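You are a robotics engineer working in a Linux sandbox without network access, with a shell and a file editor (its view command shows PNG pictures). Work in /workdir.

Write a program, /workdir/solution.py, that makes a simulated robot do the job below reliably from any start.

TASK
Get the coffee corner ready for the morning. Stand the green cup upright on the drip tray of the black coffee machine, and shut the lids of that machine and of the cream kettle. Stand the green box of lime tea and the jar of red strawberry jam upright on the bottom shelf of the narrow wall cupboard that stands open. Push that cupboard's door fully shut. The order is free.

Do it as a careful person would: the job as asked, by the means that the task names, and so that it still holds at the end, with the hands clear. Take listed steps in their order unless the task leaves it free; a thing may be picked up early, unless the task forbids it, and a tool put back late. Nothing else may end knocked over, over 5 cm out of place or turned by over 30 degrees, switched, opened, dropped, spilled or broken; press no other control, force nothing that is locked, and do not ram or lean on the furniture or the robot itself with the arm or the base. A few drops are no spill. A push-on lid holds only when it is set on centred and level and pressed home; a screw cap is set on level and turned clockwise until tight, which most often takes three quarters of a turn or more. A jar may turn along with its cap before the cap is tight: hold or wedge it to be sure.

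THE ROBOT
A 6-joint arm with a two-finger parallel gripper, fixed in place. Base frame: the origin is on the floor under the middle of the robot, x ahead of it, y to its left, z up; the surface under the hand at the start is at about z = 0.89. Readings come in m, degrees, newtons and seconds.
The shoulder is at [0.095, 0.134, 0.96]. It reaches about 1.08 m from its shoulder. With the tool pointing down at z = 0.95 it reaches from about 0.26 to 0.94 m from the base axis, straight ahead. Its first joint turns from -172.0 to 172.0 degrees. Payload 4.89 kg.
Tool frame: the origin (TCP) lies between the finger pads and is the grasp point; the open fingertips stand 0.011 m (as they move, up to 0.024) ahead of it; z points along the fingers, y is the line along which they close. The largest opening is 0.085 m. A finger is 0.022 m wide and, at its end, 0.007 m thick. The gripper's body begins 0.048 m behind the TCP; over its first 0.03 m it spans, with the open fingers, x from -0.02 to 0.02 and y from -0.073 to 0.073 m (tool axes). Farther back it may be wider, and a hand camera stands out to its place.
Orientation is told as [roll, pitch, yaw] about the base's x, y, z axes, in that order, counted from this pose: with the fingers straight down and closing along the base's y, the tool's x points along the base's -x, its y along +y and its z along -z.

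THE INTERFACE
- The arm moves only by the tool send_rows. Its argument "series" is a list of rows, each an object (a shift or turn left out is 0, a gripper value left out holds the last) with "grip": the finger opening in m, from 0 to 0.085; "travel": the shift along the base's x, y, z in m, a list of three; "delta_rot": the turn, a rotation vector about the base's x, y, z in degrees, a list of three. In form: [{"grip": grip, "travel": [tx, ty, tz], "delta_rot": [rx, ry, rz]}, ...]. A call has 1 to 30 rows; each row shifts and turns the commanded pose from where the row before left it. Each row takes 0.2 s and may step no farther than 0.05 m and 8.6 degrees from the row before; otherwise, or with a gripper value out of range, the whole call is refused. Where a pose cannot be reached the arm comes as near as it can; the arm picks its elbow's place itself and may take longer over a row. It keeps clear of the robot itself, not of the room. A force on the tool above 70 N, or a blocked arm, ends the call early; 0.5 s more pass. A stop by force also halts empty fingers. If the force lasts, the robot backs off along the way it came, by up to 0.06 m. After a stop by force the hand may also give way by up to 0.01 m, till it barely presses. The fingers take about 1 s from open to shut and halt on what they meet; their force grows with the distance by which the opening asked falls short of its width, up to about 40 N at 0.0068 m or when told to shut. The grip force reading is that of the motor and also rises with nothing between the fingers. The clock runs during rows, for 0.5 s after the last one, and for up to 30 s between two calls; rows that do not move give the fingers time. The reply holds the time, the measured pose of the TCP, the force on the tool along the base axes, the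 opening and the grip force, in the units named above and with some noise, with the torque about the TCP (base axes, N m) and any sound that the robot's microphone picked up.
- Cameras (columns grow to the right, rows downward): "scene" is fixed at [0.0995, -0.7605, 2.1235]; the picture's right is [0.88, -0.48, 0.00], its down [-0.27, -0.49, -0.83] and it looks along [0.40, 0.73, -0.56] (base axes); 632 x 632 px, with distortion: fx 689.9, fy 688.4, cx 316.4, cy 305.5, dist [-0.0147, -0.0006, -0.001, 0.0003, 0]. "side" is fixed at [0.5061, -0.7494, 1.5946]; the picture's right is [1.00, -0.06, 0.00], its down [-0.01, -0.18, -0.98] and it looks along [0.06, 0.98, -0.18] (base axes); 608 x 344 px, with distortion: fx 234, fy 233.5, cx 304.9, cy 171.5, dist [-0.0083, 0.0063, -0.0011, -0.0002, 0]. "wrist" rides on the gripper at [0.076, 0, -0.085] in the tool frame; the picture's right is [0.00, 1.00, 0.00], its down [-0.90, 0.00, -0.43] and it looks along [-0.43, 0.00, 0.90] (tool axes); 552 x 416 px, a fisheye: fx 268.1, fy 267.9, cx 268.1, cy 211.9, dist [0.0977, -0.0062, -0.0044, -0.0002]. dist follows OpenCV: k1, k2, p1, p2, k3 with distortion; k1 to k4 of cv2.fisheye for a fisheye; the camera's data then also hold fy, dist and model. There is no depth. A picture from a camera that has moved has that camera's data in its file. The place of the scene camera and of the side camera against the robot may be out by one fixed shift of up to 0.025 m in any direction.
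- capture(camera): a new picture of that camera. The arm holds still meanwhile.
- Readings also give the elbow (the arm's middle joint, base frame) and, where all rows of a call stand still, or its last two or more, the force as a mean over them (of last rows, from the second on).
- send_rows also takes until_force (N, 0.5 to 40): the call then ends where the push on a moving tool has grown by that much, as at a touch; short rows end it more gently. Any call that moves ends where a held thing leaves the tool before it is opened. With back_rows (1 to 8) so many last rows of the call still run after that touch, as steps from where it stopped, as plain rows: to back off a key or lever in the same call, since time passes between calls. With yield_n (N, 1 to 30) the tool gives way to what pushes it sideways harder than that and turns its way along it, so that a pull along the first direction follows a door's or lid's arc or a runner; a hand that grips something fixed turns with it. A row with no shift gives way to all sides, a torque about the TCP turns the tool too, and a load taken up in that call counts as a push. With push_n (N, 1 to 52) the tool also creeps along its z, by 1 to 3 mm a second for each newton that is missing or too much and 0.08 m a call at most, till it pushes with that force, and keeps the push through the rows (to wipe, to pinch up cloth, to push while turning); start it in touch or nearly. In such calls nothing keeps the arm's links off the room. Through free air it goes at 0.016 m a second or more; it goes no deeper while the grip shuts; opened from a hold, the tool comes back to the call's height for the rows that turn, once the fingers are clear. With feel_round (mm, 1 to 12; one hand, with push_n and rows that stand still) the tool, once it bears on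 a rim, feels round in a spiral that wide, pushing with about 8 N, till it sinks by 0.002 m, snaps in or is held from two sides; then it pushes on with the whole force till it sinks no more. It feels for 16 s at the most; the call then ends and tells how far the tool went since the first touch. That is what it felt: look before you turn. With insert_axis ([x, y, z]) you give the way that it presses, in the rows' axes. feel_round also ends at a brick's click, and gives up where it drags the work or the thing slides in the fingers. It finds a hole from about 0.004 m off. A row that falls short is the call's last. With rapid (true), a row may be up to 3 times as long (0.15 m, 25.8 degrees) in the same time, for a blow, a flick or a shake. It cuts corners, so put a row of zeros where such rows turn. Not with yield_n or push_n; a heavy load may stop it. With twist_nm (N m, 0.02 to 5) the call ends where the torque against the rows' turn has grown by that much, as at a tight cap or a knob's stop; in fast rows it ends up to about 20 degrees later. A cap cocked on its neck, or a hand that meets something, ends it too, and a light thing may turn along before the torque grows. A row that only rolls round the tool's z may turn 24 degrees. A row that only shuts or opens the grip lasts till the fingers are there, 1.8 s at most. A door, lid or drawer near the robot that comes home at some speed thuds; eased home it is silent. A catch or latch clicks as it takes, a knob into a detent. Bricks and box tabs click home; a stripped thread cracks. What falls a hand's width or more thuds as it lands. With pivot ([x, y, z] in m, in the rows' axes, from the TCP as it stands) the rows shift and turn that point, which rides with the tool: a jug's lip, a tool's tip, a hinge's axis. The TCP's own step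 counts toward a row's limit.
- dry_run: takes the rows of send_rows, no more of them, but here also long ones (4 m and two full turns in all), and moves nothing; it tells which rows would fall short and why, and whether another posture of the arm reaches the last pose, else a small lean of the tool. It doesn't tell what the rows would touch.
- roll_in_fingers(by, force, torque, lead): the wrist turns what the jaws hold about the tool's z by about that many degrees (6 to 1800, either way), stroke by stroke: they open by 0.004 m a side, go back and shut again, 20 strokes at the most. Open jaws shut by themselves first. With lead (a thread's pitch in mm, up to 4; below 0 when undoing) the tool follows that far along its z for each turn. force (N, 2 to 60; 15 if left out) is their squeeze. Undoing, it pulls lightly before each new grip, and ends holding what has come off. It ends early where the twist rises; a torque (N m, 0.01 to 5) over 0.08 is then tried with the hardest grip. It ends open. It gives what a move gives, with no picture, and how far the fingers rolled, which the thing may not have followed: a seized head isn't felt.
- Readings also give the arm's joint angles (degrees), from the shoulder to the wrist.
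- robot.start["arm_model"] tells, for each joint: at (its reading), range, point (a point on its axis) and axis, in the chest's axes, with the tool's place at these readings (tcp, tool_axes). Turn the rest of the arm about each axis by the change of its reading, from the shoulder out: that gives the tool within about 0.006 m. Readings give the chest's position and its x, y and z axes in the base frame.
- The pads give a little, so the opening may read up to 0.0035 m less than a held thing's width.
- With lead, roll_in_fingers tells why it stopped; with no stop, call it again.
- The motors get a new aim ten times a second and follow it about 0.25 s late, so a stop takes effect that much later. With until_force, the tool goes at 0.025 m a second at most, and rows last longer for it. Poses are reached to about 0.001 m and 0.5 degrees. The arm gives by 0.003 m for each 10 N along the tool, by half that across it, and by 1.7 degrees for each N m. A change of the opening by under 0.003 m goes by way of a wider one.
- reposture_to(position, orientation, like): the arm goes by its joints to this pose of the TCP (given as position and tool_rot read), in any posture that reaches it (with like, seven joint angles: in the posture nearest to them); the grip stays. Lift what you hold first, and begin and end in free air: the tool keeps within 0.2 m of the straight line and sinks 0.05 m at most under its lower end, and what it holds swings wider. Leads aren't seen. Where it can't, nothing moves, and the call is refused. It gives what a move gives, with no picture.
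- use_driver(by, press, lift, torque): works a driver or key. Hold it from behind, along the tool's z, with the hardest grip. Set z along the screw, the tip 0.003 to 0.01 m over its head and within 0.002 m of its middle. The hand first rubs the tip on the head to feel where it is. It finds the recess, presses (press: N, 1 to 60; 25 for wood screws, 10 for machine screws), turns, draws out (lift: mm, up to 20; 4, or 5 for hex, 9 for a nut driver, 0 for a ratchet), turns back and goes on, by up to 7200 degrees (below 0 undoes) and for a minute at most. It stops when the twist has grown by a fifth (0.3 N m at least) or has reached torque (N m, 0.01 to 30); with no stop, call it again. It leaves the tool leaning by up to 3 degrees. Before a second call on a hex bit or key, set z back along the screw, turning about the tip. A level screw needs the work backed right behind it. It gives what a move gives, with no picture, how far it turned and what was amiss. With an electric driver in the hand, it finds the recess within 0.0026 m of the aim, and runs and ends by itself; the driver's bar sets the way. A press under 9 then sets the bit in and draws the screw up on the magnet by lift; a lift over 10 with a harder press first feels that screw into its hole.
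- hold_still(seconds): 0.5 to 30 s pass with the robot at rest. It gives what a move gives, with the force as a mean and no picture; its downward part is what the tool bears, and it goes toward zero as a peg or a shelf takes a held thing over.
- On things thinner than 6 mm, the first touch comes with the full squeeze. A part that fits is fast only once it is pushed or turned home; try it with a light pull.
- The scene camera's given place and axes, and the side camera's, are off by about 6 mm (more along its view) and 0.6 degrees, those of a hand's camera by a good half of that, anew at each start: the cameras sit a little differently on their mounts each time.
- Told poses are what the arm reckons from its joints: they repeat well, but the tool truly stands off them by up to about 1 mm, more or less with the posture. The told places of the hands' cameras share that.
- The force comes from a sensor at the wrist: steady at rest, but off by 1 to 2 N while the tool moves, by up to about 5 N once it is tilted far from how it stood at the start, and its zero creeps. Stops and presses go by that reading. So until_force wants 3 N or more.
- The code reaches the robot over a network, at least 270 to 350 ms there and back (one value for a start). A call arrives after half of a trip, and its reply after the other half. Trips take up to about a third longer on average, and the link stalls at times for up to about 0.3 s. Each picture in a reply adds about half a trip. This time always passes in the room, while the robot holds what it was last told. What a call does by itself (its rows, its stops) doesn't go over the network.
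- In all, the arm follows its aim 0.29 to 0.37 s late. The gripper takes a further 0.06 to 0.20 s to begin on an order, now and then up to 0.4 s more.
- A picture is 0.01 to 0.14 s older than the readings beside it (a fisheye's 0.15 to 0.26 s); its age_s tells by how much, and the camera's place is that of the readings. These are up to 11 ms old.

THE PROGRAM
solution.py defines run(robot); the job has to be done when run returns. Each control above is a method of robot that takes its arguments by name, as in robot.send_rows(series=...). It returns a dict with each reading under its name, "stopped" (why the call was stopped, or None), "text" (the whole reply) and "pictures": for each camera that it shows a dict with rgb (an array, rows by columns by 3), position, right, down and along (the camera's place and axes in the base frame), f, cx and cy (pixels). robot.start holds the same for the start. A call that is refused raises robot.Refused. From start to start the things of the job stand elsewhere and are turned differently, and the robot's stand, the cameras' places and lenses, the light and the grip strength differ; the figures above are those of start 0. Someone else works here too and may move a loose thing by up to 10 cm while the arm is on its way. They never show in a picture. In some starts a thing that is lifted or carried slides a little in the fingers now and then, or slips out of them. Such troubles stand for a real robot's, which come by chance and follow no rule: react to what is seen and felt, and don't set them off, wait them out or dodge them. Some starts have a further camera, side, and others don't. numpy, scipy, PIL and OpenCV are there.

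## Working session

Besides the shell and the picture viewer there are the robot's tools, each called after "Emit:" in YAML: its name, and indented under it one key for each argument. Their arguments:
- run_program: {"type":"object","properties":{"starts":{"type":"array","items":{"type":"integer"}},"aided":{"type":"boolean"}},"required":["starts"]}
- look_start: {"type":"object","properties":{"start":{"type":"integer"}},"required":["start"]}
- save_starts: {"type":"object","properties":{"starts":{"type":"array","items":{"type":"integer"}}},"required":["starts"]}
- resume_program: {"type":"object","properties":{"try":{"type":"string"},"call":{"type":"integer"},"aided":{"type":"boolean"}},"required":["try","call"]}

Start 0 reads:
clock: 0.0
position: [0.497, 0.0245, 1.2295]
tool_rot: [0.0, 0.0, 0.0]
wrist_force: [0.0, 0.0, 0.0]
moment: [0.0, 0.0, 0.0]
opening: 0.0853
grip_force: 0.1
joint angles: [-14.6, -8.7, 0.0, 85.2, 76.5, 90.0, -14.6]
elbow: [-0.0009, 0.023, 1.3798]
chest position: [-0.0001, 0.0001, 0.96]
chest axes: [[1.0, 0.0, 0.0], [0.0, 1.0, 0.0], [0.0, 0.0, 1.0]]
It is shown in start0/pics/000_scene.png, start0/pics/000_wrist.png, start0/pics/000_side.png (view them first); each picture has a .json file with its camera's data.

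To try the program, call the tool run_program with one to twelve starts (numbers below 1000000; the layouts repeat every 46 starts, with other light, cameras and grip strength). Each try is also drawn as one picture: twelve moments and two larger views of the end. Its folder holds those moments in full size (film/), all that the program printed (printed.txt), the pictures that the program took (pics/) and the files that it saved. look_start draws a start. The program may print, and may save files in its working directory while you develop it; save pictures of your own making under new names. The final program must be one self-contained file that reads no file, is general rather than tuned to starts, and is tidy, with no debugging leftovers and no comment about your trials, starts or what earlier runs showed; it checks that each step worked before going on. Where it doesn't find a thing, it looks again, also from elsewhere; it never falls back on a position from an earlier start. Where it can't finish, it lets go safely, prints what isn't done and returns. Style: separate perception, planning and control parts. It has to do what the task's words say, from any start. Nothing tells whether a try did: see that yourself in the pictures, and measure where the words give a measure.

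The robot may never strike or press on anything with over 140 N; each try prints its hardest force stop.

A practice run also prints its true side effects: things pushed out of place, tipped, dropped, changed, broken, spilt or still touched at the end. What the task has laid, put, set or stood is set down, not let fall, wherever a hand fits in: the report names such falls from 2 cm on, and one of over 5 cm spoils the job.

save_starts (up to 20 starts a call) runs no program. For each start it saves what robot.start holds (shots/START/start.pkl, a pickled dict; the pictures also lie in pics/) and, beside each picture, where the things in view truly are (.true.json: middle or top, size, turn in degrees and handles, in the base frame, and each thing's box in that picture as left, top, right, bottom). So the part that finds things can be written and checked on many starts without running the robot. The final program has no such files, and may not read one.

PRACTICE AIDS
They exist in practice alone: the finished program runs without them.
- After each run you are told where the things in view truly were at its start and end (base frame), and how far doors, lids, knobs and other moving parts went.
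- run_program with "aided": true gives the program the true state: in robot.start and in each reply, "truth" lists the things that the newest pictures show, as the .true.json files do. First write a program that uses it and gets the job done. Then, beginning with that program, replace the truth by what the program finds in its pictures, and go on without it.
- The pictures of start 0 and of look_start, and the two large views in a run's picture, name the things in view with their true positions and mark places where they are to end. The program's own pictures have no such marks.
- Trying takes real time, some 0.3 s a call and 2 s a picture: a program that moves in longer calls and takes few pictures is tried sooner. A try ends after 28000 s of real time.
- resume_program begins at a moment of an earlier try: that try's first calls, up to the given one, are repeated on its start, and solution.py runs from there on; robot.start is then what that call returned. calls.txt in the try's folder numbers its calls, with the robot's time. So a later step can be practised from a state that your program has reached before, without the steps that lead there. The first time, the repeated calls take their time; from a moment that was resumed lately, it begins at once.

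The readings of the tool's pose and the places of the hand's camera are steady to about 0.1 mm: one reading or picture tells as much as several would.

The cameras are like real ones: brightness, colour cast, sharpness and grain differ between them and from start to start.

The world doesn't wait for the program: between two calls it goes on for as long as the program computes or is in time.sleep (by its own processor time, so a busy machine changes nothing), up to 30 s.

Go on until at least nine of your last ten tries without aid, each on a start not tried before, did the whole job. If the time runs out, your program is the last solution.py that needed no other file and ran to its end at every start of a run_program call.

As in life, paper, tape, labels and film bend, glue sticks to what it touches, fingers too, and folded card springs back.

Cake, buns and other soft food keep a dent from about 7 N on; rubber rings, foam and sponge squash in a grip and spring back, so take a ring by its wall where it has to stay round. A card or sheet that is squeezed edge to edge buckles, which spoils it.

```bash
cd /workdir; ls -laR . | head -50; cat start0/pics/*.json; nproc; free -g; python3 -V; pip list 2>/dev/null
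```

```text
.:
total 16
drwxr-xr-x  4 agent agent 4096 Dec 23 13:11 .
drwxr-xr-x 22 root  root  4096 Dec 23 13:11 ..
drwxr-xr-x  2 agent agent 4096 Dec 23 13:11 pics
drwxr-xr-x  3 agent agent 4096 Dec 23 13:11 start0

./pics:
total 8
drwxr-xr-x 2 agent agent 4096 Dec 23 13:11 .
drwxr-xr-x 4 agent agent 4096 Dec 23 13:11 ..

./start0:
total 12
drwxr-xr-x 3 agent agent 4096 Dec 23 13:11 .
drwxr-xr-x 4 agent agent 4096 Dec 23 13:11 ..
drwxr-xr-x 2 agent agent 4096 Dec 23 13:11 pics

./start0/pics:
total 1188
drwxr-xr-x 2 agent agent   4096 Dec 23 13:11 .
drwxr-xr-x 3 agent agent   4096 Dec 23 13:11 ..
-rw-r--r-- 1 agent agent    278 Jan  1  1970 000_scene.json
-rw-r--r-- 1 agent agent 592568 Jan  1  1970 000_scene.png
-rw-r--r-- 1 agent agent    279 Jan  1  1970 000_side.json
-rw-r--r-- 1 agent agent 290583 Jan  1  1970 000_side.png
-rw-r--r-- 1 agent agent    273 Jan  1  1970 000_wrist.json
-rw-r--r-- 1 agent agent 307462 Jan  1  1970 000_wrist.png
{"position": [0.0995, -0.7605, 2.1235], "right": [0.8766, -0.4812, 0.0], "down": [-0.2693, -0.4905, -0.8288], "along": [0.3988, 0.7265, -0.5596], "f": 689.9, "cx": 316.4, "cy": 305.5, "fy": 688.4, "dist": [-0.0147, -0.0006, -0.001, 0.0003, 0], "model": "radial", "age_s": 0.073}{"position": [0.5061, -0.7494, 1.5946], "right": [0.9983, -0.0578, 0.0], "down": [-0.0105, -0.1816, -0.9833], "along": [0.0569, 0.9817, -0.1819], "f": 234.0, "cx": 304.9, "cy": 171.5, "fy": 233.5, "dist": [-0.0083, 0.0063, -0.0011, -0.0002, 0], "model": "radial", "age_s": 0.065}{"position": [0.4208, 0.0251, 1.3132], "right": [-0.0007, 1.0, 0.0006], "down": [0.9022, 0.0003, 0.4312], "along": [0.4312, 0.0008, -0.9022], "f": 268.1, "cx": 268.1, "cy": 211.9, "fy": 267.9, "dist": [0.0977, -0.0062, -0.0044, -0.0002], "model": "fisheye", "age_s": 0.219}2
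               total        used        free      shared  buff/cache   available
Mem:               3           0           3           0           0           3
Swap:              0           0           0
Python 3.13.15
```

View /workdir/start0/pics/000_scene.png

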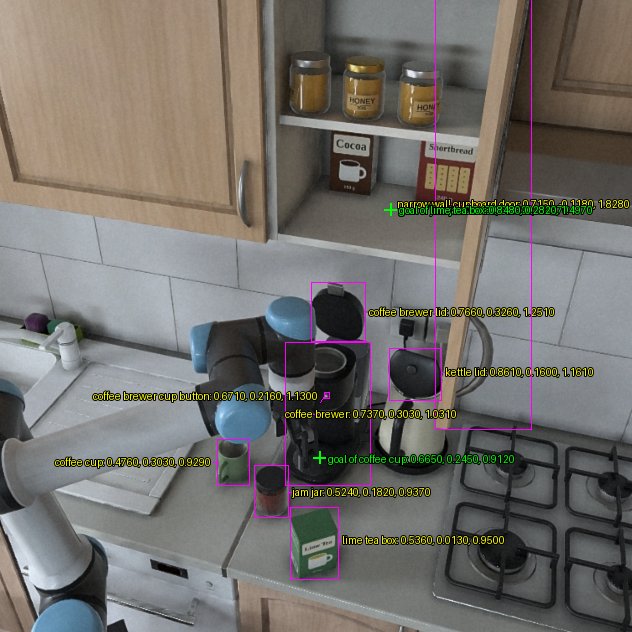

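View /workdir/start0/pics/000_wrist.png

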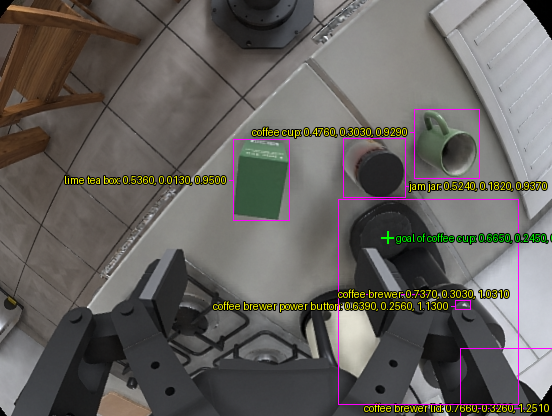

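View /workdir/start0/pics/000_side.png

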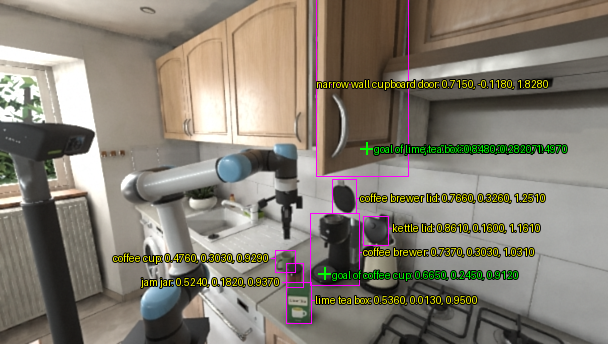

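Emit:
save_starts:
  starts: [0,1,2,3,4,5,6,7,8,9,10,11,12,13,14,15,16,17,18,19]

```text
shots/0: start.pkl, pics/000_scene.true.json, pics/000_wrist.true.json, pics/000_side.true.json
shots/1: start.pkl, pics/000_scene.true.json, pics/000_wrist.true.json, pics/000_side.true.json
shots/2: start.pkl, pics/000_scene.true.json, pics/000_wrist.true.json
shots/3: start.pkl, pics/000_scene.true.json, pics/000_wrist.true.json, pics/000_side.true.json
shots/4: start.pkl, pics/000_scene.true.json, pics/000_wrist.true.json
shots/5: start.pkl, pics/000_scene.true.json, pics/000_wrist.true.json
shots/6: start.pkl, pics/000_scene.true.json, pics/000_wrist.true.json, pics/000_side.true.json
shots/7: start.pkl, pics/000_scene.true.json, pics/000_wrist.true.json, pics/000_side.true.json
shots/8: start.pkl, pics/000_scene.true.json, pics/000_wrist.true.json
shots/9: start.pkl, pics/000_scene.true.json, pics/000_wrist.true.json
shots/10: start.pkl, pics/000_scene.true.json, pics/000_wrist.true.json, pics/000_side.true.json
shots/11: start.pkl, pics/000_scene.true.json, pics/000_wrist.true.json
shots/12: start.pkl, pics/000_scene.true.json, pics/000_wrist.true.json
shots/13: start.pkl, pics/000_scene.true.json, pics/000_wrist.true.json
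shots/14: start.pkl, pics/000_scene.true.json, pics/000_wrist.true.json
shots/15: start.pkl, pics/000_scene.true.json, pics/000_wrist.true.json
shots/16: start.pkl, pics/000_scene.true.json, pics/000_wrist.true.json
shots/17: start.pkl, pics/000_scene.true.json, pics/000_wrist.true.json
shots/18: start.pkl, pics/000_scene.true.json, pics/000_wrist.true.json, pics/000_side.true.json
shots/19: start.pkl, pics/000_scene.true.json, pics/000_wrist.true.json
```

```bash
cd /workdir; ls -R shots | head -40; for f in shots/0/pics/*.true.json shots/0/*.true.json; do echo $f; cat $f; echo; done; python3 -c "
import numpy, scipy, cv2, PIL; print(numpy.__version__, scipy.__version__, cv2.__version__, PIL.__version__)"; python3 -c "import torch"; python3 -c "import matplotlib";  python3 -c "import sklearn"; which gcc g++ cc; df -h .
```

```text
shots:
0
1
10
11
12
13
14
15
16
17
18
19
2
3
4
5
6
7
8
9

shots/0:
pics
start.pkl

shots/0/pics:
000_scene.json
000_scene.png
000_scene.true.json
000_side.json
000_side.png
000_side.true.json
000_wrist.json
000_wrist.png
000_wrist.true.json

shots/1:
pics
start.pkl
shots/0/pics/000_scene.true.json
{"time_s": 0.0, "things": [{"name": "coffee brewer lid", "centre": [0.766, 0.326, 1.251], "handles": [[0.742, 0.306, 1.332]], "moves": "turns", "axis": [-0.63, 0.78, 0.0], "pivot": [0.768, 0.328, 1.175], "now": 75.0, "shut_open": [0.0, 80.0], "box": [311, 282, 365, 341]}, {"name": "kettle lid", "centre": [0.861, 0.16, 1.161], "handles": [[0.845, 0.15, 1.183]], "moves": "turns", "axis": [0.57, -0.82, 0.0], "pivot": [0.848, 0.152, 1.105], "now": 75.0, "shut_open": [0.0, 82.0], "box": [389, 348, 441, 400]}, {"name": "jam jar", "centre": [0.524, 0.182, 0.937], "size": [0.072, 0.068, 0.094], "yaw": -128.0, "tilt": 0, "foot_top_z": [0.89, 0.984], "box":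 [254, 465, 288, 517]}, {"name": "narrow wall cupboard bottom shelf", "top": [0.848, 0.282, 1.497], "size": [0.36, 0.27], "yaw": -45.0}, {"name": "lime tea box", "centre": [0.536, 0.013, 0.95], "size": [0.08, 0.06, 0.12], "yaw": 172.0, "tilt": 0, "foot_top_z": [0.89, 1.01], "box": [290, 507, 338, 579]}, {"name": "coffee cup", "centre": [0.476, 0.303, 0.929], "size": [0.109, 0.07, 0.078], "yaw": -143.0, "tilt": 0, "foot_top_z": [0.89, 0.968], "handles": [[0.438, 0.275, 0.934]], "box": [217, 439, 249, 485]}, {"name": "coffee brewer cup tray", "top": [0.665, 0.245, 0.912], "size": [0.08, 0.08], "yaw": -51.0}, {"name": "narrow wall cupboard door", "centre": [0.715, -0.118, 1.828], "handles": [[0.624, -0.264, 1.581]], "moves": "turns", "axis": [0.0, 0.0, 1.0], "pivot": [0.861, 0.016, 1.481], "now": 90.0, "shut_open": [0.0, 95.0], "box": [435, -26, 531, 429]}, {"name": "coffee brewer cup button", "centre": [0.671, 0.216, 1.13], "moves": "slides", "axis": [0.78, 0.63, 0.0], "now": -0.0, "shut_open": [0.0, 0.002], "box": [324, 392, 329, 398]}, {"name": "coffee brewer power button", "centre": [0.639, 0.256, 1.13], "moves": "slides", "axis": [0.78, 0.63, 0.0], "now": -0.0, "shut_open": [0.0, 0.002]}, {"name": "coffee brewer", "centre": [0.737, 0.303, 1.031], "size": [0.159, 0.31, 0.282], "yaw": -51.0, "tilt": 0, "foot_top_z": [0.89, 1.172], "box": [285, 342, 370, 485]}]}
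shots/0/pics/000_side.true.json
{"time_s": 0.0, "things": [{"name": "coffee brewer lid", "centre": [0.766, 0.326, 1.251], "handles": [[0.742, 0.306, 1.332]], "moves": "turns", "axis": [-0.63, 0.78, 0.0], "pivot": [0.768, 0.328, 1.175], "now": 75.0, "shut_open": [0.0, 80.0], "box": [332, 179, 356, 213]}, {"name": "kettle lid", "centre": [0.861, 0.16, 1.161], "handles": [[0.845, 0.15, 1.183]], "moves": "turns", "axis": [0.57, -0.82, 0.0], "pivot": [0.848, 0.152, 1.105], "now": 75.0, "shut_open": [0.0, 82.0], "box": [363, 216, 388, 245]}, {"name": "jam jar", "centre": [0.524, 0.182, 0.937], "size": [0.072, 0.068, 0.094], "yaw": -128.0, "tilt": 0, "foot_top_z": [0.89, 0.984], "box": [286, 263, 303, 287]}, {"name": "narrow wall cupboard bottom shelf", "top": [0.848, 0.282, 1.497], "size": [0.36, 0.27], "yaw": -45.0}, {"name": "lime tea box", "centre": [0.536, 0.013, 0.95], "size": [0.08, 0.06, 0.12], "yaw": 172.0, "tilt": 0, "foot_top_z": [0.89, 1.01], "box": [286, 282, 311, 323]}, {"name": "coffee cup", "centre": [0.476, 0.303, 0.929], "size": [0.109, 0.07, 0.078], "yaw": -143.0, "tilt": 0, "foot_top_z": [0.89, 0.968], "handles": [[0.438, 0.275, 0.934]], "box": [275, 250, 295, 272]}, {"name": "coffee brewer cup tray", "top": [0.665, 0.245, 0.912], "size": [0.08, 0.08], "yaw": -51.0}, {"name": "narrow wall cupboard door", "centre": [0.715, -0.118, 1.828], "handles": [[0.624, -0.264, 1.581]], "moves": "turns", "axis": [0.0, 0.0, 1.0], "pivot": [0.861, 0.016, 1.481], "now": 90.0, "shut_open": [0.0, 95.0], "box": [316, -3, 408, 176]}, {"name": "coffee brewer cup button", "centre": [0.671, 0.216, 1.13], "moves": "slides", "axis": [0.78, 0.63, 0.0], "now": -0.0, "shut_open": [0.0, 0.002]}, {"name": "coffee brewer power button", "centre": [0.639, 0.256, 1.13], "moves": "slides", "axis":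 [0.78, 0.63, 0.0], "now": -0.0, "shut_open": [0.0, 0.002]}, {"name": "coffee brewer", "centre": [0.737, 0.303, 1.031], "size": [0.159, 0.31, 0.282], "yaw": -51.0, "tilt": 0, "foot_top_z": [0.89, 1.172], "box": [310, 213, 359, 285]}]}
shots/0/pics/000_wrist.true.json
{"time_s": 0.0, "things": [{"name": "coffee brewer lid", "centre": [0.766, 0.326, 1.251], "handles": [[0.742, 0.306, 1.332]], "moves": "turns", "axis": [-0.63, 0.78, 0.0], "pivot": [0.768, 0.328, 1.175], "now": 75.0, "shut_open": [0.0, 80.0], "box": [460, 348, 587, 513]}, {"name": "kettle lid", "centre": [0.861, 0.16, 1.161], "handles": [[0.845, 0.15, 1.183]], "moves": "turns", "axis": [0.57, -0.82, 0.0], "pivot": [0.848, 0.152, 1.105], "now": 75.0, "shut_open": [0.0, 82.0]}, {"name": "jam jar", "centre": [0.524, 0.182, 0.937], "size": [0.072, 0.068, 0.094], "yaw": -128.0, "tilt": 0, "foot_top_z": [0.89, 0.984], "box": [343, 138, 405, 197]}, {"name": "narrow wall cupboard bottom shelf", "top": [0.848, 0.282, 1.497], "size": [0.36, 0.27], "yaw": -45.0}, {"name": "lime tea box", "centre": [0.536, 0.013, 0.95], "size": [0.08, 0.06, 0.12], "yaw": 172.0, "tilt": 0, "foot_top_z": [0.89, 1.01], "box": [233, 139, 289, 220]}, {"name": "coffee cup", "centre": [0.476, 0.303, 0.929], "size": [0.109, 0.07, 0.078], "yaw": -143.0, "tilt": 0, "foot_top_z": [0.89, 0.968], "handles": [[0.438, 0.275, 0.934]], "box": [414, 109, 479, 178]}, {"name": "coffee brewer cup tray", "top": [0.665, 0.245, 0.912], "size": [0.08, 0.08], "yaw": -51.0}, {"name": "narrow wall cupboard door", "centre": [0.715, -0.118, 1.828], "handles": [[0.624, -0.264, 1.581]], "moves": "turns", "axis": [0.0, 0.0, 1.0], "pivot": [0.861, 0.016, 1.481], "now": 90.0, "shut_open": [0.0, 95.0]}, {"name": "coffee brewer cup button", "centre": [0.671, 0.216, 1.13],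 "moves": "slides", "axis": [0.78, 0.63, 0.0], "now": -0.0, "shut_open": [0.0, 0.002]}, {"name": "coffee brewer power button", "centre": [0.639, 0.256, 1.13], "moves": "slides", "axis": [0.78, 0.63, 0.0], "now": -0.0, "shut_open": [0.0, 0.002], "box": [455, 300, 470, 309]}, {"name": "coffee brewer", "centre": [0.737, 0.303, 1.031], "size": [0.159, 0.31, 0.282], "yaw": -51.0, "tilt": 0, "foot_top_z": [0.89, 1.172], "box": [338, 199, 518, 404]}]}
shots/0/*.true.json

2.3.5 1.16.1 4.12.0 12.3.0
Filesystem      Size  Used Avail Use% Mounted on
/dev/vda        252G  1.4G   80G   2% /cat: 'shots/0/*.true.json': No such file or directory
Traceback (most recent call last):
  File "<string>", line 1, in <module>
    import torch
ModuleNotFoundError: No module named 'torch'
Traceback (most recent call last):
  File "<string>", line 1, in <module>
    import matplotlib
ModuleNotFoundError: No module named 'matplotlib'
Traceback (most recent call last):
  File "<string>", line 1, in <module>
    import sklearn
ModuleNotFoundError: No module named 'sklearn'
which: no gcc in (/usr/local/sbin:/usr/local/bin:/usr/sbin:/usr/bin:/sbin:/bin)
which: no g++ in (/usr/local/sbin:/usr/local/bin:/usr/sbin:/usr/bin:/sbin:/bin)
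which: no cc in (/usr/local/sbin:/usr/local/bin:/usr/sbin:/usr/bin:/sbin:/bin)
```

```bash
cd /workdir; mkdir -p dev view; cat > dev/summ.py <<'E'
import json,glob,pickle,sys,os
import numpy as np
def truth(s):
    T={}
    for f in sorted(glob.glob(f'/workdir/shots/{s}/pics/*.true.json')):
        for t in json.load(open(f))['things']:
            T.setdefault(t['name'],t)
    return T
if __name__=='__main__':
  S=sorted(int(x) for x in os.listdir('/workdir/shots'))
  names=set()
  for s in S: names|=set(truth(s))
  for n in sorted(names):
    print(n)
    for s in S:
        t=truth(s).get(n)
        if t: print(' ',s,*[f'{v}' for k,v in t.items() if k not in('name','box','moves','tilt')])
E
python3 dev/summ.py | grep -v '^$' | awk '/^[a-z]/{p=($0!~/button/)} p'; python3 -c "
import pickle
d=pickle.load(open('shots/0/start.pkl','rb'))
for k,v in d.items():
    if k!='pictures': print(k,repr(v))
print({k:(v if k!='rgb' else v.shape) for k,v in d['pictures']['wrist'].items()})
"
```

```text
brewer water tank
  2 [0.778, 0.329, 1.012] [0.11, 0.08, 0.2] -51.0 [0.912, 1.112]
  10 [0.848, 0.329, 1.012] [0.11, 0.08, 0.2] -51.0 [0.912, 1.112]
coffee brewer
  0 [0.737, 0.303, 1.031] [0.159, 0.31, 0.282] -51.0 [0.89, 1.172]
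  1 [0.701, 0.338, 1.031] [0.159, 0.31, 0.282] -51.0 [0.89, 1.172]
  2 [0.702, 0.267, 1.031] [0.159, 0.31, 0.282] -51.0 [0.89, 1.172]
  4 [0.701, 0.338, 1.031] [0.159, 0.31, 0.282] -51.0 [0.89, 1.172]
  6 [0.701, 0.338, 1.031] [0.159, 0.31, 0.282] -51.0 [0.89, 1.172]
  7 [0.666, 0.373, 1.031] [0.159, 0.31, 0.282] -51.0 [0.89, 1.172]
  8 [0.737, 0.303, 1.031] [0.159, 0.31, 0.282] -51.0 [0.89, 1.172]
  9 [0.701, 0.338, 1.031] [0.159, 0.31, 0.282] -51.0 [0.89, 1.172]
  10 [0.772, 0.267, 1.031] [0.159, 0.31, 0.282] -51.0 [0.89, 1.172]
  11 [0.666, 0.373, 1.031] [0.159, 0.31, 0.282] -51.0 [0.89, 1.172]
  12 [0.701, 0.338, 1.031] [0.159, 0.31, 0.282] -51.0 [0.89, 1.172]
  13 [0.666, 0.373, 1.031] [0.159, 0.31, 0.282] -51.0 [0.89, 1.172]
  15 [0.666, 0.373, 1.031] [0.159, 0.31, 0.282] -51.0 [0.89, 1.172]
  16 [0.701, 0.338, 1.031] [0.159, 0.31, 0.282] -51.0 [0.89, 1.172]
  17 [0.666, 0.373, 1.031] [0.159, 0.31, 0.282] -51.0 [0.89, 1.172]
  18 [0.702, 0.267, 1.031] [0.159, 0.31, 0.282] -51.0 [0.89, 1.172]
  19 [0.631, 0.338, 1.031] [0.159, 0.31, 0.282] -51.0 [0.89, 1.172]
coffee brewer cup tray
  0 [0.665, 0.245, 0.912] [0.08, 0.08] -51.0
  1 [0.63, 0.28, 0.912] [0.08, 0.08] -51.0
  2 [0.63, 0.209, 0.912] [0.08, 0.08] -51.0
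  3 [0.297, 0.593, 0.912] [0.08, 0.08] -6.0
  4 [0.63, 0.28, 0.912] [0.08, 0.08] -51.0
  5 [0.297, 0.593, 0.912] [0.08, 0.08] -6.0
  6 [0.63, 0.28, 0.912] [0.08, 0.08] -51.0
  7 [0.595, 0.315, 0.912] [0.08, 0.08] -51.0
  8 [0.665, 0.245, 0.912] [0.08, 0.08] -51.0
  9 [0.63, 0.28, 0.912] [0.08, 0.08] -51.0
  10 [0.701, 0.209, 0.912] [0.08, 0.08] -51.0
  11 [0.595, 0.315, 0.912] [0.08, 0.08] -51.0
  12 [0.63, 0.28, 0.912] [0.08, 0.08] -51.0
  13 [0.595, 0.315, 0.912] [0.08, 0.08] -51.0
  14 [0.297, 0.593, 0.912] [0.08, 0.08] -6.0
  15 [0.595, 0.315, 0.912] [0.08, 0.08] -51.0
  16 [0.63, 0.28, 0.912] [0.08, 0.08] -51.0
  17 [0.595, 0.315, 0.912] [0.08, 0.08] -51.0
  18 [0.63, 0.209, 0.912] [0.08, 0.08] -51.0
  19 [0.559, 0.28, 0.912] [0.08, 0.08] -51.0
coffee brewer lid
  0 [0.766, 0.326, 1.251] [[0.742, 0.306, 1.332]] [-0.63, 0.78, 0.0] [0.768, 0.328, 1.175] 75.0 [0.0, 80.0]
  1 [0.731, 0.361, 1.251] [[0.706, 0.342, 1.332]] [-0.63, 0.78, 0.0] [0.733, 0.363, 1.175] 75.0 [0.0, 80.0]
  2 [0.731, 0.291, 1.251] [[0.706, 0.271, 1.332]] [-0.63, 0.78, 0.0] [0.733, 0.292, 1.175] 75.0 [0.0, 80.0]
  3 [0.311, 0.722, 1.251] [[0.308, 0.691, 1.332]] [-0.99, 0.1, 0.0] [0.311, 0.725, 1.175] 75.0 [0.0, 80.0]
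  4 [0.731, 0.361, 1.251] [[0.706, 0.342, 1.332]] [-0.63, 0.78, 0.0] [0.733, 0.363, 1.175] 75.0 [0.0, 80.0]
  5 [0.311, 0.722, 1.251] [[0.308, 0.691, 1.332]] [-0.99, 0.1, 0.0] [0.311, 0.725, 1.175] 75.0 [0.0, 80.0]
  6 [0.731, 0.361, 1.251] [[0.706, 0.342, 1.332]] [-0.63, 0.78, 0.0] [0.733, 0.363, 1.175] 75.0 [0.0, 80.0]
  7 [0.695, 0.397, 1.251] [[0.671, 0.377, 1.332]] [-0.63, 0.78, 0.0] [0.697, 0.398, 1.175] 75.0 [0.0, 80.0]
  8 [0.766, 0.326, 1.251] [[0.742, 0.306, 1.332]] [-0.63, 0.78, 0.0] [0.768, 0.328, 1.175] 75.0 [0.0, 80.0]
  9 [0.731, 0.361, 1.251] [[0.706, 0.342, 1.332]] [-0.63, 0.78, 0.0] [0.733, 0.363, 1.175] 75.0 [0.0, 80.0]
  10 [0.801, 0.291, 1.251] [[0.777, 0.271, 1.332]] [-0.63, 0.78, 0.0] [0.803, 0.292, 1.175] 75.0 [0.0, 80.0]
  11 [0.695, 0.397, 1.251] [[0.671, 0.377, 1.332]] [-0.63, 0.78, 0.0] [0.697, 0.398, 1.175] 75.0 [0.0, 80.0]
  12 [0.731, 0.361, 1.251] [[0.706, 0.342, 1.332]] [-0.63, 0.78, 0.0] [0.733, 0.363, 1.175] 75.0 [0.0, 80.0]
  13 [0.695, 0.397, 1.251] [[0.671, 0.377, 1.332]] [-0.63, 0.78, 0.0] [0.697, 0.398, 1.175] 75.0 [0.0, 80.0]
  14 [0.311, 0.722, 1.251] [[0.308, 0.691, 1.332]] [-0.99, 0.1, 0.0] [0.311, 0.725, 1.175] 75.0 [0.0, 80.0]
  15 [0.695, 0.397, 1.251] [[0.671, 0.377, 1.332]] [-0.63, 0.78, 0.0] [0.697, 0.398, 1.175] 75.0 [0.0, 80.0]
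  16 [0.731, 0.361, 1.251] [[0.706, 0.342, 1.332]] [-0.63, 0.78, 0.0] [0.733, 0.363, 1.175] 75.0 [0.0, 80.0]
  17 [0.695, 0.397, 1.251] [[0.671, 0.377, 1.332]] [-0.63, 0.78, 0.0] [0.697, 0.398, 1.175] 75.0 [0.0, 80.0]
  18 [0.731, 0.291, 1.251] [[0.706, 0.271, 1.332]] [-0.63, 0.78, 0.0] [0.733, 0.292, 1.175] 75.0 [0.0, 80.0]
  19 [0.66, 0.362, 1.251] [[0.636, 0.342, 1.332]] [-0.63, 0.78, 0.0] [0.662, 0.363, 1.175] 75.0 [0.0, 80.0]
coffee brewer plug
  2 [0.937, 0.308, 1.135] [0.036, 0.04, 0.043] -45.0 [1.115, 1.155]
coffee cup
  0 [0.476, 0.303, 0.929] [0.109, 0.07, 0.078] -143.0 [0.89, 0.968] [[0.438, 0.275, 0.934]]
  1 [0.429, 0.354, 0.929] [0.109, 0.07, 0.078] 142.0 [0.89, 0.968] [[0.391, 0.384, 0.934]]
  2 [0.408, 0.044, 0.929] [0.109, 0.07, 0.078] -155.0 [0.89, 0.968] [[0.365, 0.024, 0.934]]
  3 [0.23, 0.413, 0.929] [0.109, 0.07, 0.078] -52.0 [0.89, 0.968] [[0.259, 0.376, 0.934]]
  4 [0.369, 0.182, 0.929] [0.109, 0.07, 0.078] 149.0 [0.89, 0.968] [[0.328, 0.207, 0.934]]
  5 [0.055, 0.49, 0.929] [0.109, 0.07, 0.078] 33.0 [0.89, 0.968] [[0.094, 0.516, 0.934]]
  6 [0.443, 0.351, 0.929] [0.109, 0.07, 0.078] -35.0 [0.89, 0.968] [[0.482, 0.324, 0.934]]
  7 [0.36, 0.176, 0.929] [0.109, 0.07, 0.078] -58.0 [0.89, 0.968] [[0.385, 0.136, 0.934]]
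  8 [0.532, 0.135, 0.929] [0.109, 0.07, 0.078] -171.0 [0.89, 0.968] [[0.486, 0.127, 0.934]]
  9 [0.441, 0.367, 0.929] [0.109, 0.07, 0.078] 1.0 [0.89, 0.968] [[0.488, 0.368, 0.934]]
  10 [0.416, 0.246, 0.929] [0.109, 0.07, 0.078] 147.0 [0.89, 0.968] [[0.376, 0.272, 0.934]]
  11 [0.266, 0.287, 0.929] [0.109, 0.07, 0.078] 159.0 [0.89, 0.968] [[0.222, 0.304, 0.934]]
  12 [0.485, 0.217, 0.929] [0.109, 0.07, 0.078] -144.0 [0.89, 0.968] [[0.447, 0.189, 0.934]]
  13 [0.349, 0.428, 0.929] [0.109, 0.07, 0.078] -162.0 [0.89, 0.968] [[0.304, 0.413, 0.934]]
  14 [0.118, 0.508, 0.929] [0.109, 0.07, 0.078] 141.0 [0.89, 0.968] [[0.081, 0.537, 0.934]]
  15 [0.431, 0.253, 0.929] [0.109, 0.07, 0.078] -86.0 [0.89, 0.968] [[0.435, 0.206, 0.934]]
  16 [0.417, 0.343, 0.929] [0.109, 0.07, 0.078] -107.0 [0.89, 0.968] [[0.404, 0.297, 0.934]]
  17 [0.355, 0.428, 0.929] [0.109, 0.07, 0.078] -3.0 [0.89, 0.968] [[0.402, 0.426, 0.934]]
  18 [0.417, 0.278, 0.929] [0.109, 0.07, 0.078] -103.0 [0.89, 0.968] [[0.406, 0.232, 0.934]]
  19 [0.35, 0.239, 0.929] [0.109, 0.07, 0.078] -49.0 [0.89, 0.968] [[0.381, 0.203, 0.934]]
jam jar
  0 [0.524, 0.182, 0.937] [0.072, 0.068, 0.094] -128.0 [0.89, 0.984]
  1 [0.584, 0.064, 0.937] [0.072, 0.068, 0.094] -59.0 [0.89, 0.984]
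  2 [0.536, -0.058, 0.937] [0.072, 0.068, 0.094] 30.0 [0.89, 0.984]
  3 [0.446, 0.454, 0.937] [0.072, 0.068, 0.094] 176.0 [0.89, 0.984]
  4 [0.627, -0.06, 0.937] [0.072, 0.068, 0.094] 59.0 [0.89, 0.984]
  5 [0.375, 0.396, 0.937] [0.072, 0.068, 0.094] 54.0 [0.89, 0.984]
  6 [0.495, 0.233, 0.937] [0.072, 0.068, 0.094] 123.0 [0.89, 0.984]
  7 [0.401, 0.308, 0.937] [0.072, 0.068, 0.094] -145.0 [0.89, 0.984]
  8 [0.592, 0.032, 0.937] [0.072, 0.068, 0.094] 57.0 [0.89, 0.984]
  9 [0.389, 0.187, 0.937] [0.072, 0.068, 0.094] 156.0 [0.89, 0.984]
  10 [0.537, 0.042, 0.937] [0.072, 0.068, 0.094] 25.0 [0.89, 0.984]
  11 [0.471, 0.119, 0.937] [0.072, 0.068, 0.094] 13.0 [0.89, 0.984]
  12 [0.641, 0.088, 0.937] [0.072, 0.068, 0.094] 150.0 [0.89, 0.984]
  13 [0.416, 0.133, 0.937] [0.072, 0.068, 0.094] 112.0 [0.89, 0.984]
  14 [0.273, 0.406, 0.937] [0.072, 0.068, 0.094] 121.0 [0.89, 0.984]
  15 [0.614, -0.065, 0.937] [0.072, 0.068, 0.094] 113.0 [0.89, 0.984]
  16 [0.564, 0.175, 0.937] [0.072, 0.068, 0.094] 133.0 [0.89, 0.984]
  17 [0.511, 0.083, 0.937] [0.072, 0.068, 0.094] -34.0 [0.89, 0.984]
  18 [0.439, 0.081, 0.937] [0.072, 0.068, 0.094] 92.0 [0.89, 0.984]
  19 [0.485, 0.161, 0.937] [0.072, 0.068, 0.094] 163.0 [0.89, 0.984]
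kettle
  2 [0.838, 0.134, 1.004] [0.219, 0.156, 0.196] -145.0 [0.906, 1.102] [[0.761, 0.08, 1.019]]
  7 [0.802, 0.24, 1.004] [0.219, 0.156, 0.196] -145.0 [0.906, 1.102] [[0.725, 0.186, 1.019]]
  11 [0.802, 0.24, 1.004] [0.219, 0.156, 0.196] -145.0 [0.906, 1.102] [[0.725, 0.186, 1.019]]
  13 [0.802, 0.24, 1.004] [0.219, 0.156, 0.196] -145.0 [0.906, 1.102] [[0.725, 0.186, 1.019]]
  15 [0.802, 0.24, 1.004] [0.219, 0.156, 0.196] -145.0 [0.906, 1.102] [[0.725, 0.186, 1.019]]
  17 [0.802, 0.24, 1.004] [0.219, 0.156, 0.196] -145.0 [0.906, 1.102] [[0.725, 0.186, 1.019]]
  19 [0.767, 0.204, 1.004] [0.219, 0.156, 0.196] -145.0 [0.906, 1.102] [[0.69, 0.151, 1.019]]
kettle lid
  0 [0.861, 0.16, 1.161] [[0.845, 0.15, 1.183]] [0.57, -0.82, 0.0] [0.848, 0.152, 1.105] 75.0 [0.0, 82.0]
  1 [0.826, 0.195, 1.161] [[0.81, 0.185, 1.183]] [0.57, -0.82, 0.0] [0.813, 0.187, 1.105] 75.0 [0.0, 82.0]
  2 [0.826, 0.125, 1.161] [[0.81, 0.115, 1.183]] [0.57, -0.82, 0.0] [0.813, 0.117, 1.105] 75.0 [0.0, 82.0]
  3 [0.496, 0.672, 1.161] [[0.492, 0.654, 1.183]] [0.98, -0.17, 0.0] [0.492, 0.657, 1.105] 75.0 [0.0, 82.0]
  4 [0.826, 0.195, 1.161] [[0.81, 0.185, 1.183]] [0.57, -0.82, 0.0] [0.813, 0.187, 1.105] 75.0 [0.0, 82.0]
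  5 [0.496, 0.672, 1.161] [[0.492, 0.654, 1.183]] [0.98, -0.17, 0.0] [0.492, 0.657, 1.105] 75.0 [0.0, 82.0]
  6 [0.826, 0.195, 1.161] [[0.81, 0.185, 1.183]] [0.57, -0.82, 0.0] [0.813, 0.187, 1.105] 75.0 [0.0, 82.0]
  7 [0.79, 0.231, 1.161] [[0.775, 0.221, 1.183]] [0.57, -0.82, 0.0] [0.777, 0.223, 1.105] 75.0 [0.0, 82.0]
  8 [0.861, 0.16, 1.161] [[0.845, 0.15, 1.183]] [0.57, -0.82, 0.0] [0.848, 0.152, 1.105] 75.0 [0.0, 82.0]
  9 [0.826, 0.195, 1.161] [[0.81, 0.185, 1.183]] [0.57, -0.82, 0.0] [0.813, 0.187, 1.105] 75.0 [0.0, 82.0]
  10 [0.896, 0.125, 1.161] [[0.881, 0.114, 1.183]] [0.57, -0.82, 0.0] [0.884, 0.116, 1.105] 75.0 [0.0, 82.0]
  11 [0.79, 0.231, 1.161] [[0.775, 0.221, 1.183]] [0.57, -0.82, 0.0] [0.777, 0.223, 1.105] 75.0 [0.0, 82.0]
  12 [0.826, 0.195, 1.161] [[0.81, 0.185, 1.183]] [0.57, -0.82, 0.0] [0.813, 0.187, 1.105] 75.0 [0.0, 82.0]
  13 [0.79, 0.231, 1.161] [[0.775, 0.221, 1.183]] [0.57, -0.82, 0.0] [0.777, 0.223, 1.105] 75.0 [0.0, 82.0]
  15 [0.79, 0.231, 1.161] [[0.775, 0.221, 1.183]] [0.57, -0.82, 0.0] [0.777, 0.223, 1.105] 75.0 [0.0, 82.0]
  16 [0.826, 0.195, 1.161] [[0.81, 0.185, 1.183]] [0.57, -0.82, 0.0] [0.813, 0.187, 1.105] 75.0 [0.0, 82.0]
  17 [0.79, 0.231, 1.161] [[0.775, 0.221, 1.183]] [0.57, -0.82, 0.0] [0.777, 0.223, 1.105] 75.0 [0.0, 82.0]
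  18 [0.826, 0.125, 1.161] [[0.81, 0.115, 1.183]] [0.57, -0.82, 0.0] [0.813, 0.117, 1.105] 75.0 [0.0, 82.0]
  19 [0.755, 0.195, 1.161] [[0.739, 0.185, 1.183]] [0.57, -0.82, 0.0] [0.742, 0.187, 1.105] 75.0 [0.0, 82.0]
kettle switch
  2 [0.763, 0.199, 0.928] [[0.758, 0.201, 0.932]] [-0.42, -0.91, 0.0] [0.798, 0.182, 0.928] 0.0 [0.0, 14.0]
  7 [0.727, 0.305, 0.928] [[0.722, 0.307, 0.932]] [-0.42, -0.91, 0.0] [0.762, 0.288, 0.928] 0.0 [0.0, 14.0]
  10 [0.833, 0.199, 0.928] [[0.829, 0.201, 0.932]] [-0.42, -0.91, 0.0] [0.869, 0.182, 0.928] 0.0 [0.0, 14.0]
  11 [0.727, 0.305, 0.928] [[0.722, 0.307, 0.932]] [-0.42, -0.91, 0.0] [0.762, 0.288, 0.928] 0.0 [0.0, 14.0]
  13 [0.727, 0.305, 0.928] [[0.722, 0.307, 0.932]] [-0.42, -0.91, 0.0] [0.762, 0.288, 0.928] 0.0 [0.0, 14.0]
  15 [0.727, 0.305, 0.928] [[0.722, 0.307, 0.932]] [-0.42, -0.91, 0.0] [0.762, 0.288, 0.928] 0.0 [0.0, 14.0]
  17 [0.727, 0.305, 0.928] [[0.722, 0.307, 0.932]] [-0.42, -0.91, 0.0] [0.762, 0.288, 0.928] 0.0 [0.0, 14.0]
  19 [0.692, 0.27, 0.928] [[0.687, 0.272, 0.932]] [-0.42, -0.91, 0.0] [0.727, 0.253, 0.928] 0.0 [0.0, 14.0]
lime tea box
  0 [0.536, 0.013, 0.95] [0.08, 0.06, 0.12] 172.0 [0.89, 1.01]
  1 [0.663, -0.081, 0.95] [0.08, 0.06, 0.12] -148.0 [0.89, 1.01]
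  2 [0.708, -0.05, 0.95] [0.08, 0.06, 0.12] -94.0 [0.89, 1.01]
  3 [0.512, 0.3, 0.95] [0.08, 0.06, 0.12] -164.0 [0.89, 1.01]
  4 [0.673, 0.034, 0.95] [0.08, 0.06, 0.12] 121.0 [0.89, 1.01]
  5 [0.554, 0.402, 0.95] [0.08, 0.06, 0.12] 57.0 [0.89, 1.01]
  6 [0.549, 0.07, 0.95] [0.08, 0.06, 0.12] -59.0 [0.89, 1.01]
  7 [0.561, 0.061, 0.95] [0.08, 0.06, 0.12] 159.0 [0.89, 1.01]
  8 [0.785, -0.018, 0.95] [0.08, 0.06, 0.12] 56.0 [0.89, 1.01]
  9 [0.641, -0.1, 0.95] [0.08, 0.06, 0.12] -90.0 [0.89, 1.01]
  10 [0.721, -0.098, 0.95] [0.08, 0.06, 0.12] -37.0 [0.89, 1.01]
  11 [0.556, -0.057, 0.95] [0.08, 0.06, 0.12] 112.0 [0.89, 1.01]
  12 [0.693, -0.047, 0.95] [0.08, 0.06, 0.12] -148.0 [0.89, 1.01]
  13 [0.671, 0.066, 0.95] [0.08, 0.06, 0.12] 46.0 [0.89, 1.01]
  14 [0.526, 0.392, 0.95] [0.08, 0.06, 0.12] -79.0 [0.89, 1.01]
  15 [0.689, 0.072, 0.95] [0.08, 0.06, 0.12] 164.0 [0.89, 1.01]
  16 [0.711, 0.004, 0.95] [0.08, 0.06, 0.12] 84.0 [0.89, 1.01]
  17 [0.694, 0.066, 0.95] [0.08, 0.06, 0.12] -13.0 [0.89, 1.01]
  18 [0.707, -0.105, 0.95] [0.08, 0.06, 0.12] 28.0 [0.89, 1.01]
  19 [0.505, -0.031, 0.95] [0.08, 0.06, 0.12] -125.0 [0.89, 1.01]
narrow wall cupboard bottom shelf
  0 [0.848, 0.282, 1.497] [0.36, 0.27] -45.0
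  1 [0.812, 0.317, 1.497] [0.36, 0.27] -45.0
  2 [0.813, 0.247, 1.497] [0.36, 0.27] -45.0
  4 [0.812, 0.317, 1.497] [0.36, 0.27] -45.0
  5 [0.4, 0.749, 1.497] [0.36, 0.27] 0.0
  6 [0.812, 0.317, 1.497] [0.36, 0.27] -45.0
  8 [0.848, 0.282, 1.497] [0.36, 0.27] -45.0
  9 [0.812, 0.317, 1.497] [0.36, 0.27] -45.0
  10 [0.883, 0.247, 1.497] [0.36, 0.27] -45.0
  11 [0.777, 0.353, 1.497] [0.36, 0.27] -45.0
  12 [0.812, 0.317, 1.497] [0.36, 0.27] -45.0
  13 [0.777, 0.353, 1.497] [0.36, 0.27] -45.0
  14 [0.4, 0.749, 1.497] [0.36, 0.27] 0.0
  18 [0.813, 0.247, 1.497] [0.36, 0.27] -45.0
  19 [0.742, 0.318, 1.497] [0.36, 0.27] -45.0
narrow wall cupboard door
  0 [0.715, -0.118, 1.828] [[0.624, -0.264, 1.581]] [0.0, 0.0, 1.0] [0.861, 0.016, 1.481] 90.0 [0.0, 95.0]
  1 [0.679, -0.083, 1.828] [[0.588, -0.229, 1.581]] [0.0, 0.0, 1.0] [0.826, 0.051, 1.481] 90.0 [0.0, 95.0]
  2 [0.679, -0.154, 1.828] [[0.588, -0.3, 1.581]] [0.0, 0.0, 1.0] [0.826, -0.02, 1.481] 90.0 [0.0, 95.0]
  3 [0.589, 0.372, 1.828] [[0.628, 0.204, 1.581]] [0.0, 0.0, 1.0] [0.598, 0.57, 1.481] 90.0 [0.0, 95.0]
  4 [0.679, -0.083, 1.828] [[0.588, -0.229, 1.581]] [0.0, 0.0, 1.0] [0.826, 0.051, 1.481] 90.0 [0.0, 95.0]
  5 [0.589, 0.372, 1.828] [[0.628, 0.204, 1.581]] [0.0, 0.0, 1.0] [0.598, 0.57, 1.481] 90.0 [0.0, 95.0]
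  6 [0.679, -0.083, 1.828] [[0.588, -0.229, 1.581]] [0.0, 0.0, 1.0] [0.826, 0.051, 1.481] 90.0 [0.0, 95.0]
  7 [0.644, -0.048, 1.828] [[0.553, -0.194, 1.581]] [0.0, 0.0, 1.0] [0.791, 0.086, 1.481] 90.0 [0.0, 95.0]
  8 [0.715, -0.118, 1.828] [[0.624, -0.264, 1.581]] [0.0, 0.0, 1.0] [0.861, 0.016, 1.481] 90.0 [0.0, 95.0]
  9 [0.679, -0.083, 1.828] [[0.588, -0.229, 1.581]] [0.0, 0.0, 1.0] [0.826, 0.051, 1.481] 90.0 [0.0, 95.0]
  10 [0.75, -0.154, 1.828] [[0.659, -0.3, 1.581]] [0.0, 0.0, 1.0] [0.897, -0.02, 1.481] 90.0 [0.0, 95.0]
  11 [0.644, -0.048, 1.828] [[0.553, -0.194, 1.581]] [0.0, 0.0, 1.0] [0.791, 0.086, 1.481] 90.0 [0.0, 95.0]
  12 [0.679, -0.083, 1.828] [[0.588, -0.229, 1.581]] [0.0, 0.0, 1.0] [0.826, 0.051, 1.481] 90.0 [0.0, 95.0]
  13 [0.644, -0.048, 1.828] [[0.553, -0.194, 1.581]] [0.0, 0.0, 1.0] [0.791, 0.086, 1.481] 90.0 [0.0, 95.0]
  14 [0.589, 0.372, 1.828] [[0.628, 0.204, 1.581]] [0.0, 0.0, 1.0] [0.598, 0.57, 1.481] 90.0 [0.0, 95.0]
  15 [0.644, -0.048, 1.828] [[0.553, -0.194, 1.581]] [0.0, 0.0, 1.0] [0.791, 0.086, 1.481] 90.0 [0.0, 95.0]
  16 [0.679, -0.083, 1.828] [[0.588, -0.229, 1.581]] [0.0, 0.0, 1.0] [0.826, 0.051, 1.481] 90.0 [0.0, 95.0]
  17 [0.644, -0.048, 1.828] [[0.553, -0.194, 1.581]] [0.0, 0.0, 1.0] [0.791, 0.086, 1.481] 90.0 [0.0, 95.0]
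  18 [0.679, -0.154, 1.828] [[0.588, -0.3, 1.581]] [0.0, 0.0, 1.0] [0.826, -0.02, 1.481] 90.0 [0.0, 95.0]
  19 [0.609, -0.083, 1.828] [[0.518, -0.229, 1.581]] [0.0, 0.0, 1.0] [0.755, 0.051, 1.481] 90.0 [0.0, 95.0]
stopped None
text 'clock: 0.0\nposition: [0.497, 0.0245, 1.2295]\ntool_rot: [0.0, 0.0, 0.0]\nwrist_force: [0.0, 0.0, 0.0]\nmoment: [0.0, 0.0, 0.0]\nopening: 0.0853\ngrip_force: 0.1\njoint angles: [-14.6, -8.7, 0.0, 85.2, 76.5, 90.0, -14.6]\nelbow: [-0.0009, 0.023, 1.3798]\nchest position: [-0.0001, 0.0001, 0.96]\nchest axes: [[1.0, 0.0, 0.0], [0.0, 1.0, 0.0], [0.0, 0.0, 1.0]]'
clock 0.0
position [0.497, 0.0245, 1.2295]
tool_rot [0.0, 0.0, 0.0]
wrist_force [0.0, 0.0, 0.0]
moment [0.0, 0.0, 0.0]
opening 0.0853
grip_force 0.1
joint angles [-14.6, -8.7, 0.0, 85.2, 76.5, 90.0, -14.6]
elbow [-0.0009, 0.023, 1.3798]
chest position [-0.0001, 0.0001, 0.96]
chest axes [[1.0, 0.0, 0.0], [0.0, 1.0, 0.0], [0.0, 0.0, 1.0]]
arm_model {'at': [-14.62, -8.73, 0.0, 85.23, 76.52, 90.0, -14.61], 'range': [[-170.0, 170.0], [-95.0, 112.0], [0.0, 0.0], [2.0, 164.0], [-66.0, 273.0], [-170.0, 170.0], [-175.0, 175.0]], 'point': [[0.06, 0.0, 0.0], [0.0948, 0.1335, 0.0], [0.0948, 0.1335, 0.0], [-0.0007, 0.0231, 0.4201], [0.3682, -0.0731, 0.5116], [0.4002, 0.0497, 0.5116], [0.497, 0.0245, 0.4116]], 'axis': [[0.0, 0.0, 1.0], [0.2524, 0.9676, 0.0], [0.0, 0.0, 0.0], [0.2524, 0.9676, 0.0], [-0.2524, -0.9676, 0.0], [-0.9676, 0.2524, -0.0003], [0.0003, 0.0, -1.0]], 'slides': [False, False, False, False, False, False, False], 'tcp': [0.4971, 0.0245, 0.2696], 'tool_axes': [[-1.0, 0.0001, -0.0003], [0.0001, 1.0, 0.0], [0.0003, 0.0, -1.0]]}
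{'position': array([0.4208, 0.0251, 1.3132]), 'right': array([-7.e-04,  1.e+00,  6.e-04]), 'down': array([9.022e-01, 3.000e-04, 4.312e-01]), 'along': array([ 4.312e-01,  8.000e-04, -9.022e-01]), 'f': 268.1, 'cx': 268.1, 'cy': 211.9, 'fy': 267.9, 'dist': array([ 0.0977, -0.0062, -0.0044, -0.0002]), 'model': 'fisheye', 'age_s': 0.219, 'rgb': (416, 552, 3)}
```

```bash
cd /workdir; cat > dev/mont.py <<'E'
import sys,cv2,numpy as np
def mont(ims,cols,out,scale=1.0,labels=None):
    ims=[cv2.resize(i,None,fx=scale,fy=scale,interpolation=cv2.INTER_AREA if scale<1 else cv2.INTER_CUBIC) if scale!=1 else i.copy() for i in ims]
    h=max(i.shape[0] for i in ims);w=max(i.shape[1] for i in ims)
    rows=(len(ims)+cols-1)//cols
    M=np.zeros((rows*h,cols*w,3),np.uint8)
    for k,i in enumerate(ims):
        if i.ndim==2: i=cv2.cvtColor(i,cv2.COLOR_GRAY2BGR)
        if labels: cv2.putText(i,str(labels[k]),(4,16),0,0.55,(0,255,255),2)
        M[k//cols*h:k//cols*h+i.shape[0],k%cols*w:k%cols*w+i.shape[1]]=i
    cv2.imwrite(out,M)
if __name__=='__main__':
    out,cols,scale=sys.argv[1],int(sys.argv[2]),float(sys.argv[3])
    mont([cv2.imread(f) for f in sys.argv[4:]],cols,out,scale,[f.replace('/pics','')[-22:] for f in sys.argv[4:]])
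E
python3 dev/mont.py view/a.png 3 1 shots/{1,2,3,4,5,6}/pics/000_scene.png;python3 dev/mont.py view/b.png 3 1 shots/{1,2,3,4,5,6}/pics/000_wrist.png
```

```text
(no output)
```

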